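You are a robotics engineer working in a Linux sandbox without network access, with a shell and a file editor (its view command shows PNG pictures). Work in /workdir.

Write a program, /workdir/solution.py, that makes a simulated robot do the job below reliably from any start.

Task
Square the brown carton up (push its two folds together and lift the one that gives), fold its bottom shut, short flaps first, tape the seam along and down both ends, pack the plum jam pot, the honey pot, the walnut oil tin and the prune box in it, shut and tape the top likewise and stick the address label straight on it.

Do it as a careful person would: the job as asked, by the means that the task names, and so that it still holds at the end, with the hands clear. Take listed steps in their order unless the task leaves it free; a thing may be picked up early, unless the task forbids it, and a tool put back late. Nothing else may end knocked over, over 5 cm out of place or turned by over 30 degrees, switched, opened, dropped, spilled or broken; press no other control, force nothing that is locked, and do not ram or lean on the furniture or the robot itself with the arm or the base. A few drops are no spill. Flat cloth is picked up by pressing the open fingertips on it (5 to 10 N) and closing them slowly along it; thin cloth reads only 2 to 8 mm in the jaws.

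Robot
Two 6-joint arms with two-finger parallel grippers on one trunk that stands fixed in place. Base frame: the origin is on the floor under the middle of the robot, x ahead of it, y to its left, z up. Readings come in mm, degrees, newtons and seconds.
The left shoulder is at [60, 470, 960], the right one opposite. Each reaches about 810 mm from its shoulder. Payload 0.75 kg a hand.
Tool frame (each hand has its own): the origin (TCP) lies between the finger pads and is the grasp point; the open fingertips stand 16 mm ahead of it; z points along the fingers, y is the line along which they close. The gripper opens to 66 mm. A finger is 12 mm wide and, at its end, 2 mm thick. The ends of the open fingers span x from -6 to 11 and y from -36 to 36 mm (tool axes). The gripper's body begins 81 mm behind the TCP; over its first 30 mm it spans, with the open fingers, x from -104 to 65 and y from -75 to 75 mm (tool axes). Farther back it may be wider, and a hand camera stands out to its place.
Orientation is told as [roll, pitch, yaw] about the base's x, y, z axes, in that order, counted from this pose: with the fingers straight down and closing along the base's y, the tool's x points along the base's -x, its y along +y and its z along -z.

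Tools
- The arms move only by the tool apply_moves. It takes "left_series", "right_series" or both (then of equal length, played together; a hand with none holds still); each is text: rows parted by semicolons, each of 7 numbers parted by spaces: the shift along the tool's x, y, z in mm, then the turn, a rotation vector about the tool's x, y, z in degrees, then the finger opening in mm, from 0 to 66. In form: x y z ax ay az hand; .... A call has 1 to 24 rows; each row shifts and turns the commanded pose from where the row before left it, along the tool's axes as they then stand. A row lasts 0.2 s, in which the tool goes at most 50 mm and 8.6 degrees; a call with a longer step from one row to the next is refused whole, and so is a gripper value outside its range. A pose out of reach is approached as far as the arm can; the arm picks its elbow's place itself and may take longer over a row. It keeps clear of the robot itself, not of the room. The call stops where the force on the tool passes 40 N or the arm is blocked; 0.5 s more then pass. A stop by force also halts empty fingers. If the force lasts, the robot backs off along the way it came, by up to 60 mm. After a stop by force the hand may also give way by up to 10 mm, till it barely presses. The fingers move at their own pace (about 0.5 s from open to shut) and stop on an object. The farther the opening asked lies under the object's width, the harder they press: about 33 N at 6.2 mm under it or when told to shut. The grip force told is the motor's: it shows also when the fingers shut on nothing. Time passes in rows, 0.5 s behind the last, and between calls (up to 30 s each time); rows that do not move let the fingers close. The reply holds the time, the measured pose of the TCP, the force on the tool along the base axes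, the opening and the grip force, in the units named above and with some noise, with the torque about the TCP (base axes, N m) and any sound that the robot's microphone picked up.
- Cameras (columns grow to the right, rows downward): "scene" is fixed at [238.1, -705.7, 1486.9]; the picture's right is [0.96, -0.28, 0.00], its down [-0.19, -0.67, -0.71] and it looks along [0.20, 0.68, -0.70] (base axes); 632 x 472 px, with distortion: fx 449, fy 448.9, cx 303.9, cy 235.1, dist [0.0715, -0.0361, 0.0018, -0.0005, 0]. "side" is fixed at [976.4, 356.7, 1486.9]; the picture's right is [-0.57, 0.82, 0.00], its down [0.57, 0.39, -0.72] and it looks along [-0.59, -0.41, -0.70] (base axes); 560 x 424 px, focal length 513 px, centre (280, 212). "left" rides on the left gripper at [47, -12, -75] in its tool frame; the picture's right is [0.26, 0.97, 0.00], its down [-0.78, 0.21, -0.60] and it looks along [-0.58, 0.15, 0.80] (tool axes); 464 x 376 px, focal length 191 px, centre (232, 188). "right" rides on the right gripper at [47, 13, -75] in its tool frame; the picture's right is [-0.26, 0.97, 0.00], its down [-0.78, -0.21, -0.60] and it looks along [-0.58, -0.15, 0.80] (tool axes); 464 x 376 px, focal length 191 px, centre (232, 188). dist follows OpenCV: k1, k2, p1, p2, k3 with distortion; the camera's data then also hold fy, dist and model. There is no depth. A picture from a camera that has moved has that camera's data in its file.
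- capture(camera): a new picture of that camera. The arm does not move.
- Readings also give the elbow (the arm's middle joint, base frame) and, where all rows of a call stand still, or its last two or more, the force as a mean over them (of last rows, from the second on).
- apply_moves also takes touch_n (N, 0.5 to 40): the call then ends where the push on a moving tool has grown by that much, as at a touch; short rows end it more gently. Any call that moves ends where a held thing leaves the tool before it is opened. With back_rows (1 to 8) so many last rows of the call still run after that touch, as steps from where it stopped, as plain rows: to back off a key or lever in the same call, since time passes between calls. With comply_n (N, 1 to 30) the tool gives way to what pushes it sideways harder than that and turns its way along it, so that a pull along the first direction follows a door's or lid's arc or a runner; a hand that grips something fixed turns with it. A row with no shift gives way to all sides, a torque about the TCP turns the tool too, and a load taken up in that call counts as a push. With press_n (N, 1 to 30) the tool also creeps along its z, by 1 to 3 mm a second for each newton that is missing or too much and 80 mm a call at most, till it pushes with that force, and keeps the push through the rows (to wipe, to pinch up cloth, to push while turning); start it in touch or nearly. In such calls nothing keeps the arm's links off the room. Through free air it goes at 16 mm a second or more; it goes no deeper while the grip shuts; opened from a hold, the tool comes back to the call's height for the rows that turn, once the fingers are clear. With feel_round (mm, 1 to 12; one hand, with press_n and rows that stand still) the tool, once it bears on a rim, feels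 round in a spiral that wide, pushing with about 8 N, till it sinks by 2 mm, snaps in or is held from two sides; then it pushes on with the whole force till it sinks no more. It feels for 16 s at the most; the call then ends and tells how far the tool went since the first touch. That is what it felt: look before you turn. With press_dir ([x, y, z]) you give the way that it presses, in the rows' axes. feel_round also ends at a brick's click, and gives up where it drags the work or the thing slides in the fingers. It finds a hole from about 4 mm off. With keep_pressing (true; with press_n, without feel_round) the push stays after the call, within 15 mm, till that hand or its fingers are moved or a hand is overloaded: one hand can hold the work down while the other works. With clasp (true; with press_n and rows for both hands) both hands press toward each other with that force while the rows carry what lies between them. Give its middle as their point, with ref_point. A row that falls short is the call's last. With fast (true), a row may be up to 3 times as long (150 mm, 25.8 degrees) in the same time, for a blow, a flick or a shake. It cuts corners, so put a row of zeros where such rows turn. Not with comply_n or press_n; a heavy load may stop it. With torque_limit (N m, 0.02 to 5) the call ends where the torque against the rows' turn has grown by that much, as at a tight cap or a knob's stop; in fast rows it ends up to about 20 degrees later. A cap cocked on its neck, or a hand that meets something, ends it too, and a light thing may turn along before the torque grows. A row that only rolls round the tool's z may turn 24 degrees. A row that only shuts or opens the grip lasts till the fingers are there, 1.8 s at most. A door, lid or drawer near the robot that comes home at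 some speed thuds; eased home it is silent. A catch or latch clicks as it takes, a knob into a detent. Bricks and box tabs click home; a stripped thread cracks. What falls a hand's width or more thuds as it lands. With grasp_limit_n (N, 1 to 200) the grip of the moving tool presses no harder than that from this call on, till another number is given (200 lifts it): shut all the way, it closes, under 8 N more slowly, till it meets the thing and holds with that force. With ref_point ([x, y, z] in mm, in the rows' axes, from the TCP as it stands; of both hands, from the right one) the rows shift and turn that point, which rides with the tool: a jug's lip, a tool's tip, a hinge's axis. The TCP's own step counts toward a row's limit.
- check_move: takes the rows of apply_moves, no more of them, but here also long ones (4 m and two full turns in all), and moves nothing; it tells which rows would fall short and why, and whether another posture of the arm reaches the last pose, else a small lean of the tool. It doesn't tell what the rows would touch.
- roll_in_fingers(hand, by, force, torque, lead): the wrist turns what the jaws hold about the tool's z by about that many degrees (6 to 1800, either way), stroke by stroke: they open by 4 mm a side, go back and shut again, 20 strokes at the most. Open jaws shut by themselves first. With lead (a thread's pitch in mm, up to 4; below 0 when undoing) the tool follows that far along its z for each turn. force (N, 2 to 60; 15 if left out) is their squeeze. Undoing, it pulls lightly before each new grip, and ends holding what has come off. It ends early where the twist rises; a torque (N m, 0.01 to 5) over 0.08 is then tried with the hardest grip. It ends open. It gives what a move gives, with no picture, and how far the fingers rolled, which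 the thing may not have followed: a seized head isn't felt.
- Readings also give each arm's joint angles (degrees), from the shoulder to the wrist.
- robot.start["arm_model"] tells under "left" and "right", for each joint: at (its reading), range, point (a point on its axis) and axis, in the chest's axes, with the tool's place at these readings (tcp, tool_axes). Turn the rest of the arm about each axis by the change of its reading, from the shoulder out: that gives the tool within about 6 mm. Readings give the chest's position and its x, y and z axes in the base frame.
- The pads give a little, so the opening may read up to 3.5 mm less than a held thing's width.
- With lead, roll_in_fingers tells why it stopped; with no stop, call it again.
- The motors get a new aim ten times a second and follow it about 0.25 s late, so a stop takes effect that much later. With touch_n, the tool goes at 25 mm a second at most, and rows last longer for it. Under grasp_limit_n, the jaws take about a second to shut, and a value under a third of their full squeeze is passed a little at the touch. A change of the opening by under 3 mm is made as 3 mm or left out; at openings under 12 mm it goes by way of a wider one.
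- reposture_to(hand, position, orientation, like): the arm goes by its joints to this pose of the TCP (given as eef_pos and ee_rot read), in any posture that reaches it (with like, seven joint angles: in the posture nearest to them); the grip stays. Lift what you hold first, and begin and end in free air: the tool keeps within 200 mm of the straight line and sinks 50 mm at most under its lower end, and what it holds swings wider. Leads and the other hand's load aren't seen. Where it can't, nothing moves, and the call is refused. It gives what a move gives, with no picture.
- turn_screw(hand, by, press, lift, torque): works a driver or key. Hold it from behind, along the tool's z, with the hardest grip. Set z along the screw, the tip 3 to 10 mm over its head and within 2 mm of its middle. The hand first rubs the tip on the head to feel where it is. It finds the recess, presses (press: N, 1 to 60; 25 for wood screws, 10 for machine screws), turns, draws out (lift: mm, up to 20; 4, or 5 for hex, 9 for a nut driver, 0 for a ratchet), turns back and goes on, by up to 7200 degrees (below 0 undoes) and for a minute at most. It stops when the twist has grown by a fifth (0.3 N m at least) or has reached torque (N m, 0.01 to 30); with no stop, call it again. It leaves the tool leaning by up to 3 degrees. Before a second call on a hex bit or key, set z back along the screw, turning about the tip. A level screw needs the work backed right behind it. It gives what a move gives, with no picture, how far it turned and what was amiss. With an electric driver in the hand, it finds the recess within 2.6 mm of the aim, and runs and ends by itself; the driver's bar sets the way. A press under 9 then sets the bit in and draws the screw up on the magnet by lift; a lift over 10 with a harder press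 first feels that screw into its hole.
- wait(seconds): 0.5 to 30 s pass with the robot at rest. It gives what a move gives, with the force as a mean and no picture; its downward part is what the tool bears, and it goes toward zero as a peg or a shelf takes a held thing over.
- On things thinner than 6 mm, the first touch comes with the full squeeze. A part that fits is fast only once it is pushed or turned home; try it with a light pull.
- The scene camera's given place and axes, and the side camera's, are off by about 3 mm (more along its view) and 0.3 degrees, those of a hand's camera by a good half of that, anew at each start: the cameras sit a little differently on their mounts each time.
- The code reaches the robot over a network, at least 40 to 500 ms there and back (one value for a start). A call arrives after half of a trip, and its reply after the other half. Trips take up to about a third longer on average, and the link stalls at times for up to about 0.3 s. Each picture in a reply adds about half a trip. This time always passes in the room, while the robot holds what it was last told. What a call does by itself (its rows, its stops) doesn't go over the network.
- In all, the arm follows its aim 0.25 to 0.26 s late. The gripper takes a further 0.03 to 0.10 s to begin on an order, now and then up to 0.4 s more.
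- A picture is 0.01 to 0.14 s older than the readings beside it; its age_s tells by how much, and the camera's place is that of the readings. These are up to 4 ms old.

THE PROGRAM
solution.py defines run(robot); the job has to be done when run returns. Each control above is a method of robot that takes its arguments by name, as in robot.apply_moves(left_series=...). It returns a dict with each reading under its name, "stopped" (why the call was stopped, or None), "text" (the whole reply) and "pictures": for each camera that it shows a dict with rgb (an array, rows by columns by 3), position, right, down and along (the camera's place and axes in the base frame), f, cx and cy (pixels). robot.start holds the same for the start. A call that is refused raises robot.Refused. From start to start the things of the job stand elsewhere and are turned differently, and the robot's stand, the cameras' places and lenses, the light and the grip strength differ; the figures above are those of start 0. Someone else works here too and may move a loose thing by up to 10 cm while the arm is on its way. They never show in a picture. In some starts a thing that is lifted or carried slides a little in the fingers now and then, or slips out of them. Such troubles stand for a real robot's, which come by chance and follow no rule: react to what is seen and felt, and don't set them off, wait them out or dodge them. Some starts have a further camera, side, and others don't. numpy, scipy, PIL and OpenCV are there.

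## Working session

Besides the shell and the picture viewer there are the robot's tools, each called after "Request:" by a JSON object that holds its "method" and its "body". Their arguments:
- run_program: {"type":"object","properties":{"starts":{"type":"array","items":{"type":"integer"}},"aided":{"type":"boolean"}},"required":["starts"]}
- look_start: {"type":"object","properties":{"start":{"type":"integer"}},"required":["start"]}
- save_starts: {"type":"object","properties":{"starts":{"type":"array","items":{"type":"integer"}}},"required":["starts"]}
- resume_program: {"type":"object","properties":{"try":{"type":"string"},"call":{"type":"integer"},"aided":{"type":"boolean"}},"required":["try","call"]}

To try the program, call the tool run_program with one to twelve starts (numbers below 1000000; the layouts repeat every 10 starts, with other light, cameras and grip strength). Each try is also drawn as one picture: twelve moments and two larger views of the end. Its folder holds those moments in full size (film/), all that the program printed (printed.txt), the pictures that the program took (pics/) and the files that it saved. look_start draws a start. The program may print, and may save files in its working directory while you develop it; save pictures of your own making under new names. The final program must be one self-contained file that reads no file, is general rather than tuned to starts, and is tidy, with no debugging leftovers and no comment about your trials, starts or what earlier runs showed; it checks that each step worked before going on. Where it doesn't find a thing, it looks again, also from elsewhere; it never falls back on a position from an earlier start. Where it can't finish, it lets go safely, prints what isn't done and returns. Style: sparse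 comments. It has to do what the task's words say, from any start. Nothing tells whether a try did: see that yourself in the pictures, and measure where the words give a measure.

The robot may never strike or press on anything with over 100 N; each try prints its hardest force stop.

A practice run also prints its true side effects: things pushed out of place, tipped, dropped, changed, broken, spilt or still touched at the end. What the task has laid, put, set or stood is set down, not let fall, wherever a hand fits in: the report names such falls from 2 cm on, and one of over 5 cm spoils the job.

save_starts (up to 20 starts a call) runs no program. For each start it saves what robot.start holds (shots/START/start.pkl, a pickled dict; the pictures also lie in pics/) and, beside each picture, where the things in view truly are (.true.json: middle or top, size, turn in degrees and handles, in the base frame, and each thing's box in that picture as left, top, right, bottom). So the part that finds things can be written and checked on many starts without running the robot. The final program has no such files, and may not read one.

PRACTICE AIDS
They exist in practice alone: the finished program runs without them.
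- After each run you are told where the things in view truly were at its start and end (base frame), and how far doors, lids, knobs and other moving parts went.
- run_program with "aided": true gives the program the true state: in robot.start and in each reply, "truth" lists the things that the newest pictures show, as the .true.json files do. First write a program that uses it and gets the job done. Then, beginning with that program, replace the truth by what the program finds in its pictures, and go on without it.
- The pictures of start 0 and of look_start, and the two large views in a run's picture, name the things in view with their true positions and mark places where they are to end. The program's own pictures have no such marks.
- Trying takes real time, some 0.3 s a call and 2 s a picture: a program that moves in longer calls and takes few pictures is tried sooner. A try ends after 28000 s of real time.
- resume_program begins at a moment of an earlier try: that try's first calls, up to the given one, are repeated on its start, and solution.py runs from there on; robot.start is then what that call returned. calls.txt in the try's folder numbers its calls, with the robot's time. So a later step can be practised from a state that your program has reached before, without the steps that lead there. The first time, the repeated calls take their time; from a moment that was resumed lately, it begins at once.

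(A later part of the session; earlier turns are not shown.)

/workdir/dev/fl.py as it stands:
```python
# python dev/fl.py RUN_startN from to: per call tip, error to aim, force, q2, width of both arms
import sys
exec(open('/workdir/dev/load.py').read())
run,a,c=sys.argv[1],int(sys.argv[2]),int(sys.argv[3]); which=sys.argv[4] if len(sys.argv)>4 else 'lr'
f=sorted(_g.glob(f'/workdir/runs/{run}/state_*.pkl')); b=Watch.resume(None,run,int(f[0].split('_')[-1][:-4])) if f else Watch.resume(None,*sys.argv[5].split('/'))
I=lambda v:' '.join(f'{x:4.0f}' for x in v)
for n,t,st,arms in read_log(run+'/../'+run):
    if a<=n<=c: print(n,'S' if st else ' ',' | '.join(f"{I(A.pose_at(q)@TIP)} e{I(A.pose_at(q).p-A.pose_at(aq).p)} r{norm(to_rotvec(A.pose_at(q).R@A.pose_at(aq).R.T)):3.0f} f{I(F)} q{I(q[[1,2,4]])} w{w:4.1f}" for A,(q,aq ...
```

View /workdir/tmp/a.png

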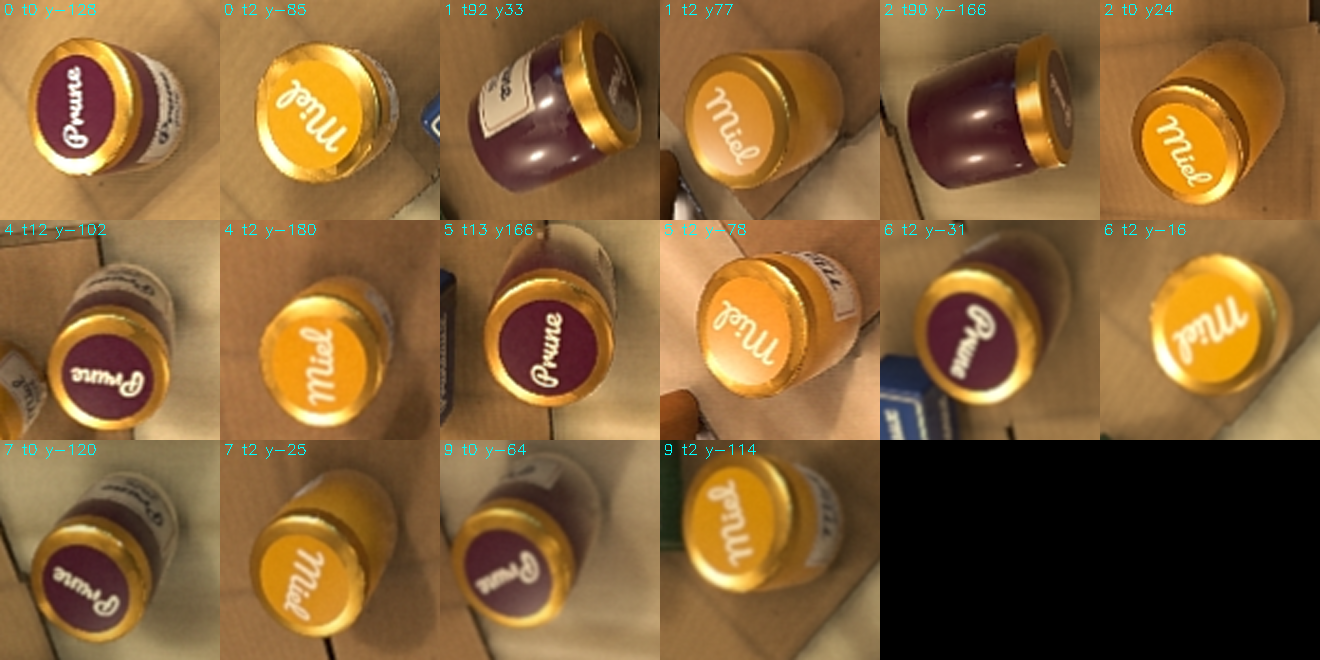

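```bash
cd /workdir; python dev/fl.py 088_start61 511 518 l; python dev/fl.py 088_start70 524 546 r | cut -c1-80; cat dev/sub.py; sed -n 1,200p dev/dry.py; cat tmp/dd.sh tmp/pert.py
```

```text
511    364  392  779 e  -3   -0   -1 r  1 f  -2    1    6 q  12  136   28 w50.6
512    360  393  799 e  -6    0   -6 r  2 f  -1    1   -9 q   8  136   32 w51.3
513 S  402  187  962 e -30  176    0 r  9 f   0   -0   -1 q   6  100   56 w 0.0
514    402  187  962 e   0    0    0 r  0 f  -0   -1    0 q   6  100   56 w 0.0
515    434   11  978 e   2    0   16 r  2 f  -4    6   -6 q  34   56   69 w 0.0
516    433   12  965 e   1    0    4 r  0 f  -7   11   -3 q  35   56   70 w 0.0
517    432   12  962 e  -0    1    1 r  0 f   1   -1   -0 q  35   57   69 w66.0
518    421   25 1083 e   1    2    5 r  1 f -13   17  -10 q  36   31   93 w66.0
526    241  -55  843 e -14  -17   19 r  1 f  -2   -8    4 q  18  132  -32 w15.6
527    244  -48  843 e -11   -9   19 r  1 f  -1   -8    4 q  19  130  -32 w15.6
528    245  -47  844 e -16  -14   30 r  1 f  -1   -7    5 q  19  130  -32 w15.6
529    245  -47  844 e -16  -14   30 r  1 f  -1   -7    3 q  19  130  -32 w15.6
530    245  -46  845 e -22  -19   30 r  1 f   0   -7    4 q  19  130  -32 w15.6
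531    245  -46  845 e -22  -19   30 r  1 f  -2   -4    4 q  19  130  -32 w15.6
532    245  -46  844 e -79   21   33 r  8 f  -0   -3    3 q  19  130  -32 w15.6
533    245  -46  844 e -79   21   33 r  8 f  -0   -4    3 q  19  130  -32 w15.6
534    245  -46  845 e -68   36   30 r  8 f  -1   -5    3 q  19  130  -32 w15.6
535    246  -46  845 e -68   36   30 r  9 f   0   -4    3 q  19  130  -32 w15.6
536    289 -107  872 e  -0    3    2 r  1 f   3    8   -7 q   7  141  -23 w15.6
541    266 -140  900 e   1    1    1 r  1 f   4    8   -7 q  -4  148  -20 w15.6
542    206  -77  884 e   3    2    2 r  1 f   1   -8    3 q   8  136  -36 w15.6
543    235  -51  855 e   1    1    3 r  1 f  -3   -8    3 q  17  130  -34 w15.6
544    236  -51  855 e   1    2    3 r  1 f  -2   -9    4 q  17  130  -34 w15.6
def sub(path,*pairs):
    path='/workdir/'+path; s=open(path).read()
    for a,b in pairs:
        assert a in s,(path,a)
        s=s.replace(a,b)
    open(path,'w').write(s)
# kinematic dry run of solution.py: python dev/dry.py [start] [-v]; prints per job step: min q2, min margin, min |q4|, min arm gap, min furniture clearance
import sys,os,runpy
exec(open('/workdir/dev/load.py').read())
stats={}
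LOW={'call','send','play','follow','move','lead','settle','press','set_grip','swing','reposture','travel','approach','reply','apply_moves','reposture_to','wait','<genexpr>','<listcomp>','carry','roll','come_to','bear','f','<lambda>'}
class Fake:
    dry=True
    class Refused(Exception): pass
    def __init__(s,n):
        s.start=pickle.load(open(f'/workdir/shots/{n}/start.pkl','rb')); s.truth=json.load(open(f'/workdir/shots/{n}/pics/000_scene.true.json'))['things']; s.order=[]
    def reply(s,**k):
        b=sys._getframe(2).f_locals['self']; r=dict(stopped=None,text='',t=0,truth=s.truth)
        for a in b.arms:
            P=a.nominal(a.aim_q); r.update({a.name+'_eef_pos':P.p,a.name+'_ee_rot':Rotation.from_matrix(P.R@DOWN).as_euler('xyz',degrees=True),a.name+'_joint angles':np.insert(a.aim_q,2,0),a.name+'_contact_force':[0,0,0],a.name+'_grip_width':s.width(a)})
        (A,ra),(B,rb)=[a.shell(a.aim_q,a.grip) for a in b.arms]; d=(cdist(A,B)-ra[:,None]-rb).min()
        f=sys._getframe(1)
        while f.f_code.co_name in LOW: f=f.f_back
        key=f.f_code.co_name
        if not s.order or s.order[-1][0]!=key: s.order.append([key,np.full(9,999.),0])
        fur=[min((norm(np.maximum(np.abs(fr.inv@P)-h,0))-rr).min() for fr,h in FURNITURE[1:]) for P,rr in ((A,ra),(B,rb))]
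        v=np.r_[[a.aim_q[2]+a.offsets[2] for a in b.arms],[a.margin(a.aim_q) for a in b.arms],[abs(a.aim_q[4]) for a in b.arms],d,fur]
        if os.environ.get('STEP')==key: print('   line',f.f_lineno,' '.join(f'{x:4.0f}' for x in v),b.left.aim@TIP,b.right.aim@TIP,file=sys.stderr)
        s.order[-1][1]=np.minimum(s.order[-1][1],v); s.order[-1][2]+=1
        return r
    held={}
    def width(s,a):
        if a.grip>0: s.held[a.name]=None; return a.grip
        if not s.held.get(a.name):
            f=sys._getframe(1); w=3.0
            while f:
                if f.f_code.co_name=='take_gun' and a.name=='left': w=22
                if f.f_code.co_name=='pack' and a.name=='left': w=GOODS[f.f_locals['name']][1]
                if f.f_code.co_name in('hold_flat','come_behind','fold_first_flap','tape_far_end') or f.f_code.co_name=='open_sleeve' and a.name=='left': w=0.1
                f=f.f_back
            s.held[a.name]=w
        return s.held[a.name]
    def apply_moves(s,**k):
        for key,v in k.items():
            if key.endswith('series'):
                for row in v.split(';'):
                    x=np.array(row.split(),float); assert norm(x[:3])<=50 and norm(x[3:6])<=8.6,(key,x)
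        return s.reply()
    def wait(s,**k): return s.reply()
    def reposture_to(s,**k):
        b=sys._getframe(1).f_locals['self']; a=[a for a in b.arms if a.name==k['hand']][0]; a.aim_q=np.delete(k['like'],2); return s.reply()
    def capture(s,camera): return dict(pictures={camera:s.start['pictures'].get(camera,s.start['pictures']['scene'])},truth=s.truth)
os.makedirs('/workdir/tmp/dry',exist_ok=True); os.chdir('/workdir/tmp/dry')
import io,contextlib
F=Fake(int(sys.argv[1]) if len(sys.argv)>1 else 3)
try:
    with contextlib.redirect_stdout(io.StringIO() if '-v' not in sys.argv else sys.stdout) as o:
        runpy.run_path(os.environ.get('SOL','/workdir/solution.py'))['run'](F)
finally:
    print('step               calls  q2 L,R  margin   |q4|   gap  furniture')
    for k,v,n in F.order:
        bad=min(v[:2])<48 or min(v[2:4])<7 or min(v[4:6])<8 or v[6]<22 or min(v[7:])<5
        if bad or '-a' in sys.argv: print(f'{k:18s} {n:3d} ',' '.join(f'{x:4.0f}' for x in v),'<<' if bad else '')
print('dry ok',sum(o[2] for o in F.order),'calls')
d(){ echo "== $*"; env SOL=/workdir/tmp/pert.py "${@:2}" python dev/dry.py $1 2>&1 | grep -v "^step\|^return_gun\|^drop_grip\|^open_sleeve\|^    \|^Traceback\|dev/\|runpy\|^tape_near_end.* 1[4-9]  *[0-9]*  *[0-9]* <<" | sed 's/  File "\/workdir\/src\/\(.*\)", line /\1:/' | tail -${T:-14} | cut -c1-170; }
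exec(open('/workdir/dev/load.py').read())
rng=np.random.default_rng(int(os.environ.get('SEED',0))); FORCE=os.environ.get('FORCE','').split(','); AMP=float(os.environ.get('AMP',0)); done={}
def once(name,n=1):
    done[name]=done.get(name,0)+1
    return any(f==name and done[name]==1 or f==f'{name}{done[name]}' for f in FORCE)
class P(DryJob):
    def jolt(s,a):
        c=s.carton; d=rng.uniform(-1,1,3)*a; s.assume(c.but(c.pose.turned(d[2]*0.3*Z,c.pose.p)+vec(*d[:2],0))); print('jolt',d.round(),file=sys.stderr) if os.environ.get('V') else 0
    def centre(s): s.jolt(AMP); super().centre()
    def fold_long_flaps(s): s.jolt(min(AMP,8)); return super().fold_long_flaps()
    def tape(s): s.jolt(min(AMP,15)); return super().tape()
    def label(s): s.jolt(min(AMP,20)); return super().label()
    def turn_over(s): s.jolt(min(AMP,20)); return super().turn_over()
    def bear(s,*a,**k): return super().bear(*a,**k) and not once('bear')
for nm in 'catch_flap raise_flap make_square spread fold_short_flaps fold_first_flap hold_seam is_taped'.split():
    def f(s,*a,nm=nm,**k): return getattr(DryJob,nm)(s,*a,**k) and not once(nm)
    setattr(P,nm,f)
def expect(s,fold,*sides,**o):
    r=DryJob.expect(s,fold,*sides,**o)
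    if once('expect'):
        print('forced expect',sys._getframe(1).f_code.co_name,sides,file=sys.stderr); s.assume(s.carton.but(folds={(x,s.end):0.0 if fold<70 else 45.0 for x in sides})); return False
    return r
P.expect=expect
def run(robot): main(robot,cls=P)
```

```bash
cd /workdir && wc -l src/*.py && cat src/a_geometry.py src/b_arm.py
```

```text
   135 src/a_geometry.py
   337 src/b_arm.py
   136 src/c_camera.py
   170 src/c_edges.py
    78 src/d_carton.py
    90 src/d_things.py
   101 src/e_travel.py
   191 src/f_sight.py
   181 src/g_square.py
   159 src/h_shut.py
   165 src/i_tape.py
   106 src/j_turn.py
    78 src/k_pack.py
    85 src/l_label.py
    28 src/m_job.py
  2040 total
import contextlib
import itertools

import cv2
import numpy as np
from scipy import ndimage, sparse
from scipy.optimize import least_squares
from scipy.sparse.csgraph import dijkstra
from scipy.spatial.distance import cdist
from scipy.spatial.transform import Rotation

X, Y, Z = np.eye(3)
DOWN = np.diag([-1.0, 1.0, -1.0])


class Failure(Exception):
    """A step cannot be done."""


def require(condition, complaint):
    if not condition:
        raise Failure(complaint)


def persist(attempt, complaint, tries=3):
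    require(any(attempt() for _ in range(tries)), complaint)


def vec(*values):
    return np.array(values, float)


def unit(v):
    return np.asarray(v, float) / np.linalg.norm(v, axis=-1, keepdims=True)


def norm(v):
    return np.linalg.norm(v, axis=-1)


def sind(angle):
    return np.sin(np.radians(angle))


def cosd(angle):
    return np.cos(np.radians(angle))


def atand(y, x):
    return np.degrees(np.arctan2(y, x))


def wrap(angle, period=360.0):
    return (angle + period / 2) % period - period / 2


def rot_x(angle):
    c, s = cosd(angle), sind(angle)
    return np.array([[1, 0, 0], [0, c, -s], [0, s, c]])


def rot_y(angle):
    c, s = cosd(angle), sind(angle)
    return np.array([[c, 0, s], [0, 1, 0], [-s, 0, c]])


def rot_z(angle):
    c, s = cosd(angle), sind(angle)
    return np.array([[c, -s, 0], [s, c, 0], [0, 0, 1]])


def from_rotvec(degrees):
    return cv2.Rodrigues(np.radians(np.asarray(degrees, float)))[0]


def to_rotvec(matrix):
    return np.degrees(Rotation.from_matrix(matrix).as_rotvec())


def heading(azimuth, elevation=0.0):
    return vec(cosd(azimuth) * cosd(elevation), sind(azimuth) * cosd(elevation), sind(elevation))


def axes(z, x=None, y=None):
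    """Rotation with the given z axis and its x (or y) axis as near as possible to the one given."""
    z = unit(z)
    y = unit(np.cross(z, x)) if y is None else unit(y - z * np.dot(y, z))
    return np.column_stack([np.cross(y, z), y, z])


class Pose:
    def __init__(self, p=(0, 0, 0), R=np.eye(3)):
        self.p, self.R = np.array(p, float), np.array(R, float)

    def __matmul__(self, other):
        if isinstance(other, Pose):
            return Pose(self.p + self.R @ other.p, self.R @ other.R)
        return np.asarray(other, float) @ self.R.T + self.p

    def __add__(self, shift):
        return Pose(self.p + shift, self.R)

    def __sub__(self, shift):
        return Pose(self.p - shift, self.R)

    @property
    def inv(self):
        return Pose(-self.R.T @ self.p, self.R.T)

    @property
    def yaw(self):
        return atand(self.R[1, 0], self.R[0, 0])

    def ahead(self, distance):
        return self + distance * self.R[:, 2]

    def turned(self, rotvec, about):
        R = from_rotvec(rotvec)
        return Pose(about + R @ (self.p - about), R @ self.R)

    def toward(self, other, share):
        turn = to_rotvec(self.R.T @ other.R)
        return Pose(self.p + share * (other.p - self.p), self.R @ from_rotvec(share * turn))

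    def gap(self, other):
        return norm(other.p - self.p), norm(to_rotvec(self.R.T @ other.R))

    @staticmethod
    def small(six):
        return Pose(six[:3], from_rotvec(six[3:]))

    @staticmethod
    def placing(local, point, R):
        """The pose with rotation R that brings its point `local` to `point`."""
        return Pose(point - R @ np.asarray(local, float), R)
JOINTS = [0, 1, 3, 4, 5, 6]
TIP = vec(2.5, 0, 16)
OPEN = 66.0
STIFFNESS = vec(1.1, 4.6, 4.3, 0.8, 1.5, 0.15)  # N m per degree


def block(*spans, step=20):
    """Points spread through a box."""
    ticks = [np.linspace(low, high, int(np.ceil(abs(high - low) / step)) + 1) for low, high in spans]
    return np.stack(np.meshgrid(*ticks, indexing='ij'), -1).reshape(-1, 3)


PALM = [block((-25, 25), (-75, 75), (-105, -80), step=26), block((-40, 22), (-22, 22), (-200, -100), step=33),
        block((-106, -55), (-30, 30), (-140, -95), step=30), block((38, 64), (-24, 24), (-96, -70), step=26)]
FINGER = np.vstack([block((-5 - 25 * k, 9 + 21 * k), (5 * k, 2 + 24 * k), (z, z), step=30)
                    for z in np.arange(16, -66, -10) for k in [min(1, (16 - z) / 60)]])


def dense(poses, speed=20.0, turn=6.0):
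    """The poses with more between them."""
    filled = [poses[0]]
    for start, goal in zip(poses, poses[1:]):
        steps = int((np.array(start.gap(goal)) / (speed, turn)).max()) + 1
        filled += [start.toward(goal, k / steps) for k in range(1, steps + 1)]
    return filled


def fingers(grip):
    return [(FINGER + Y * grip / 2) * vec(1, side, 1) for side in (1, -1)]


def hand_points(grip):
    return np.vstack(PALM + fingers(grip))


class Arm:
    """Kinematics and state of one arm. Poses are true ones unless they are called nominal."""

    def __init__(self, name, model, chest):
        self.name = name
        points, joint_axes = np.array(model['point'])[JOINTS], np.array(model['axis'])[JOINTS]
        self.range = np.array(model['range'])[JOINTS]
        self.sign = np.sign(joint_axes[0, 2])
        self.shoulder = points[1] + chest
        at = np.array(model['at'])[JOINTS]
        self.upper = (rot_z(self.sign * at[0]) @ rot_y(at[1])).T @ (points[2] - points[1]) * vec(1, 0, 1)
        self.fore = norm(points[4] - points[2])
        self.hand = norm(model['tcp'] - points[4])
        self.offsets, self.base, self.mount = np.zeros(6), Pose(), Pose()
        self.grip = OPEN
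        self.unload()

    def unload(self):
        self.push_at, self.load = TIP, np.zeros((0, 3))

    def links(self, q):
        """Nominal elbow, wrist and tool pose."""
        swing = rot_z(self.sign * q[0])
        forearm = swing @ rot_y(q[1] + q[2])
        elbow = self.shoulder + swing @ rot_y(q[1]) @ self.upper
        wrist = elbow + self.fore * forearm[:, 2]
        R = forearm @ rot_z(self.sign * q[3]) @ rot_y(q[4]) @ rot_z(self.sign * q[5])
        return elbow, wrist, Pose(wrist + self.hand * R[:, 2], R)

    def nominal(self, q):
        return self.links(q)[2]

    def pose_at(self, q):
        return self.base @ self.nominal(q + self.offsets)

    def shell(self, q, grip):
        """Balls that stand for the hand and the arm's links: centres and radii."""
        elbow, wrist, tool = self.links(q + self.offsets)
        hand = tool @ np.vstack([hand_points(grip), self.load])
        links = np.vstack([np.linspace(self.shoulder, elbow, 8), np.linspace(elbow, wrist, 10)])
        return self.base @ np.vstack([hand, links]), np.r_[np.zeros(len(hand)), np.full(len(links), 40.0)]

    def bodies(self, hand_only=False):
        """Convex parts of the arm as it stands."""
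        parts = [self.pose @ part for part in fingers(self.width)]
        if hand_only:
            return parts
        joints = self.base @ np.array([self.shoulder, *self.links(self.q + self.offsets)[:2]])
        ball = 38 * unit(block((-1, 1), (-1, 1), (-1, 1), step=0.7))
        return parts + [self.pose @ part for part in PALM] + [np.vstack([a + ball, b + ball]) for a, b in zip(joints, joints[1:])]

    def nominal_solutions(self, pose):
        w = pose.p - self.hand * pose.R[:, 2] - self.shoulder
        upper, reach = norm(self.upper), norm(w)
        cosine = (reach ** 2 - upper ** 2 - self.fore ** 2) / (2 * upper * self.fore)
        if abs(cosine) > 1:
            return []
        bend, crook = np.degrees(np.arccos(cosine)), atand(self.upper[0], self.upper[2])
        swing = atand(w[1], w[0])
        q1 = atand(norm(w[:2]), w[2]) - atand(self.fore * sind(bend), upper + self.fore * cosine) - crook
        M = (rot_z(swing) @ rot_y(q1 + bend + crook)).T @ pose.R
        a, b, c = atand(M[1, 2], M[0, 2]), atand(norm(M[:2, 2]), M[2, 2]), atand(M[2, 1], -M[2, 0])
        s = self.sign
        return [vec(s * swing, q1, bend + crook, s * wrap(a + flip), -b if flip else b, s * wrap(c + flip))
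                for flip in (0, 180)]

    def margin(self, q):
        """Degrees to the nearest joint limit or to the stretched elbow."""
        return min((q - self.range[:, 0]).min(), (self.range[:, 1] - q).min(), q[2] - 15)

    def solutions(self, pose):
        found = [wrap(q - self.offsets) for q in self.nominal_solutions(self.base.inv @ pose)]
        return [q for q in found if self.margin(q) > 1]

    def joints_for(self, pose, near):
        return min(self.solutions(pose), key=lambda q: norm(q - near), default=None)

    def track(self, poses, q):
        """Joints along closely spaced poses, or None where the arm cannot follow them."""
        path = []
        for pose in poses:
            following = self.joints_for(pose, q)
            if following is None or np.abs(following - q).max() > 50:
                return None
            q = following
            path.append(q)
        return path

    def can_follow(self, route):
        poses = dense(route)
        return any(self.track(poses, q) for q in self.solutions(poses[0]))

    def within_reach(self, pose, reach, axis, about):
        """The pose turned about an axis by as much as it takes to bring the wrist this near the shoulder."""
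        turned = [pose.turned(angle * axis, about) for angle in range(0, 45, 2)]
        return next((each for each in turned if norm(each.ahead(-self.hand).p - self.shoulder) < reach), turned[-1])

    def read(self, reply):
        get = lambda key: reply[f'{self.name}_{key}']
        R = Rotation.from_euler('xyz', get('ee_rot'), degrees=True).as_matrix() @ DOWN
        self.reading = Pose(get('eef_pos'), R)
        self.q = np.array(get('joint angles'))[JOINTS]
        self.pose = self.pose_at(self.q)
        self.force = np.array(reply.get(f'{self.name}_mean force', get('contact_force')))
        self.width = get('grip_width')

    def forget_aim(self):
        self.aim_q, self.sent = self.q.copy(), self.reading
        self.push, self.lag, self.slip = np.zeros(3), np.zeros(3), np.zeros(6)

    @property
    def aim(self):
        return self.pose_at(self.aim_q)

    def strain(self, q, push):
        """How far the soft joints must be aimed beyond q for the hand to push with this force."""
        if not push.any():
            return 0
        point = self.pose_at(q) @ self.push_at
        return vec(*[(self.pose_at(q + 0.1 * step) @ self.push_at - point) @ push for step in np.eye(6)]) / 1.745 / STIFFNESS

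    def sag(self, q):
        """How far weight and friction leave the joints from their aim."""
        elbow, wrist, tool = self.links(q)
        outward = heading(self.sign * q[0])
        load = (0.55 * (elbow - self.shoulder) + 0.35 * (wrist - elbow) + 0.3 * (tool.p - wrist)) @ outward / 300
        friction = vec(0, 0.2 + 0.85 * abs(load), 0.42, 0.2, 0.2, 0.15)
        return vec(0, 1.7 * load - 0.45, 0.25, 0, 0, 0) - friction * self.slip

    def stairs(self, path):
        """The path with shoulder and elbow moving in turn where their friction would add up."""
        steps, last = [], self.aim_q
        for goal, *rest in path:
            change = goal - last
            if change[1] * change[2] < 0 and min(last[2], goal[2]) < 62:
                parts = int(abs(change[2]) / 2) + 1
                ease = np.sign(change) * vec(0, 0.15, 0.15, 0, 0, 0)
                first, second = np.eye(6)[[1, 2] if change[1] < 0 else [2, 1]]
                for q in np.linspace(last, goal, parts + 1)[1:]:
                    steps += [(q - second * (change / parts + ease), *rest)] * 2 + [(q - first * ease, *rest)] * 2
            else:
                steps.append((goal, *rest))
            last = goal
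        return steps

    def commands(self, steps):
        """Nominal poses and grips to command for these steps, after the present one."""
        commands, self.lag = [(self.sent, self.grip)], np.zeros(3)
        for q, self.grip, self.push in steps:
            self.slip = np.clip(self.slip + np.clip((q - self.aim_q) / 0.15, -1, 1), -1, 1)
            self.aim_q = q
            commands.append((self.nominal(q + self.strain(q, self.push) - self.sag(q)), self.grip))
        return commands

    def row(self, pose, grip):
        step = self.sent.inv @ pose
        six = np.round(np.r_[step.p, to_rotvec(step.R)], 3)
        self.sent = self.sent @ Pose.small(six)
        return ' '.join(f'{value:.3f}' for value in (*six, grip))


class Body:
    """Both arms, with the motions that the job is made of."""

    def __init__(self, robot):
        self.robot = robot
        start = robot.start
        chest = np.round(start['chest position'])
        self.arms = [Arm(name, start['arm_model'][name], chest) for name in ('left', 'right')]
        self.left, self.right = self.arms
        for arm in self.arms:
            arm.read(start)
            arm.forget_aim()

    def call(self, control, **arguments):
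        try:
            reply = getattr(self.robot, control)(**arguments)
        except self.robot.Refused as refusal:
            raise Failure(f'{control} was refused: {refusal}')
        if 'left_eef_pos' in reply:
            for arm in self.arms:
                arm.read(reply)
        return reply

    def play(self, paths, **options):
        """Runs paths {arm: [(joints, grip, push), ...]} of equal length. Returns False if something is in the way.

        Friction in a stretched arm can pass for a force, so a stopped path is taken up again while it makes headway."""
        held = {arm: [(arm.aim_q, arm.grip, arm.push)] for arm in self.arms if arm not in paths}
        for attempt in range(5):
            if self.send({arm: arm.stairs(path) if attempt and held else path for arm, path in paths.items()}, **options):
                return True
            if held:
                self.send(held)
            done = min(np.argmin([norm(q - arm.q) for q, _, _ in path]) for arm, path in paths.items())
            if attempt and not done:
                break
            paths = {arm: path[done:] for arm, path in paths.items()}
        return False

    def send(self, paths, **options):
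        commands = {arm: arm.commands(path) for arm, path in paths.items()}
        rows = {arm: [] for arm in paths}
        for legs in zip(*[zip(own, own[1:]) for own in commands.values()]):
            parts = int((np.array([start.gap(goal) for (start, _), (goal, _) in legs]) / (48, 8.3)).max()) + 1
            for arm, ((start, _), (goal, grip)) in zip(paths, legs):
                rows[arm] += [arm.row(start.toward(goal, k / parts), grip) for k in range(1, parts + 1)]
        for first in range(0, max(map(len, rows.values())), 24):
            series = {f'{arm.name}_series': '; '.join(own[first:first + 24]) for arm, own in rows.items()}
            reply = self.call('apply_moves', **series, **options)
            if reply['stopped'] or 'out of reach' in reply['text']:
                for arm in self.arms:
                    arm.forget_aim()
                return False
        return True

    def follow(self, routes, speed=30.0, turn=6.0, rest=0, **options):
        """Straight moves of all arms in step through waypoints: poses, (pose, grip) or (pose, grip, push)."""
        routes = {arm: route if isinstance(route, list) else [route] for arm, route in routes.items()}
        paths = {arm: [(arm.aim_q, arm.grip, arm.push)] for arm in routes}
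        for waypoints in zip(*routes.values()):
            legs, steps = {}, 1
            for arm, waypoint in zip(routes, waypoints):
                q, *held = paths[arm][-1]
                goal, *given = waypoint if isinstance(waypoint, tuple) else (waypoint,)
                grip, push = given + held[len(given):]
                legs[arm] = arm.pose_at(q), goal, grip, push
                distance, angle = arm.pose_at(q).gap(goal)
                steps = max(steps, int(np.ceil(max(distance / speed, angle / turn, norm(push - held[1]) / 2.5) - 1e-3)))
            shares = np.arange(1, steps + 1) / steps
            for arm, (start, goal, grip, push) in legs.items():
                q, _, pushed = paths[arm][-1]
                path = arm.track([start.toward(goal, share) for share in shares], q)
                if path is None:
                    raise Failure(f'the {arm.name} hand cannot reach {np.round(goal.p)}')
                paths[arm] += [(q, grip, pushed + share * (push - pushed)) for q, share in zip(path, shares)]
        return self.play({arm: path[1:] + path[-1:] * rest for arm, path in paths.items()}, **options)

    def move(self, arm, route, **options):
        return self.follow({arm: route}, **options)

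    def set_grip(self, arm, width, **options):
        return self.play({arm: [(arm.aim_q, width, arm.push)]}, **options)

    def press(self, pushes, **options):
        return self.follow({arm: (arm.aim, arm.grip, vec(*push)) for arm, push in pushes.items()}, **options)

    def lead(self, routes, limit=14.0, speed=8.0, free=None, **options):
        """Follows waypoints one call each, aiming ahead by as much as the hands have lagged.

        The first hand's lag along `free` is left alone."""
        routes = {arm: route if isinstance(route, list) else [route] for arm, route in routes.items()}
        for waypoints in zip(*routes.values()):
            goals = {arm: each if isinstance(each, tuple) else (each,) for arm, each in zip(routes, waypoints)}
            lags = {arm: arm.lag for arm in routes}
            if not self.follow({arm: (goal + arm.lag, *rest) for arm, (goal, *rest) in goals.items()}, speed=speed, **options):
                return False
            for arm, (goal, *_) in goals.items():
                error = goal.p - arm.pose.p
                if free is not None and arm is next(iter(goals)):
                    error -= free * (error @ free)
                lag = lags[arm] + 0.7 * error
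                arm.lag = lag * min(1, limit / max(norm(lag), 1e-6))
        return True

    def settle(self, goals, tolerance=1.5, tries=4, **options):
        """Goes to the goals and takes up what the soft joints leave."""
        for _ in range(tries):
            if not self.lead(goals, rest=1, **options):
                return False
            if all(norm(goal.p - arm.pose.p) < tolerance for arm, goal in goals.items()):
                break
        return True

    def back_off(self, arm):
        """Takes a hand up and off what it touches, by the first way that the arm can follow."""
        for back, up in ((50, 70), (20, 70), (60, 30), (0, 50), (50, 0)):
            route = [arm.aim + min(up, 25) * Z, arm.aim.ahead(-back) + up * Z]
            if arm.track(dense([arm.aim, *route]), arm.aim_q):
                return self.move(arm, [(route[0], arm.grip, 0 * Z), route[1]], speed=15)
        return self.press({arm: 0 * Z})

    def swing(self, arm, goal):
        """Moves by the joints. Rows cannot take the wrist through its straight posture."""
        start = arm.aim_q
        if start[4] * goal[4] < 0:
            before, after = (start + (goal - start) * np.clip((bend * np.sign(goal[4]) - start[4]) / (goal[4] - start[4]), 0, 1)
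                             for bend in (-12, 12))
            if not (self.swing(arm, before) and self.reposture(arm, after)):
                return False
        steps = int(np.ceil(np.abs((goal - arm.aim_q) / (4, 4, 4, 6, 6, 7)).max() - 0.01))
        return self.play({arm: [(q, arm.grip, arm.push) for q in np.linspace(arm.aim_q, goal, steps + 1)[1:]]})

    def reposture(self, arm, q):
        goal = arm.nominal(q)
        angles = Rotation.from_matrix(goal.R @ DOWN).as_euler('xyz', degrees=True)
        reply = self.call('reposture_to', hand=arm.name, position=goal.p.tolist(), orientation=angles.tolist(),
                          like=np.insert(q, 2, 0).tolist())
        arm.aim_q, arm.sent = q, goal
        if reply['stopped']:
            arm.forget_aim()
        return not reply['stopped']
```

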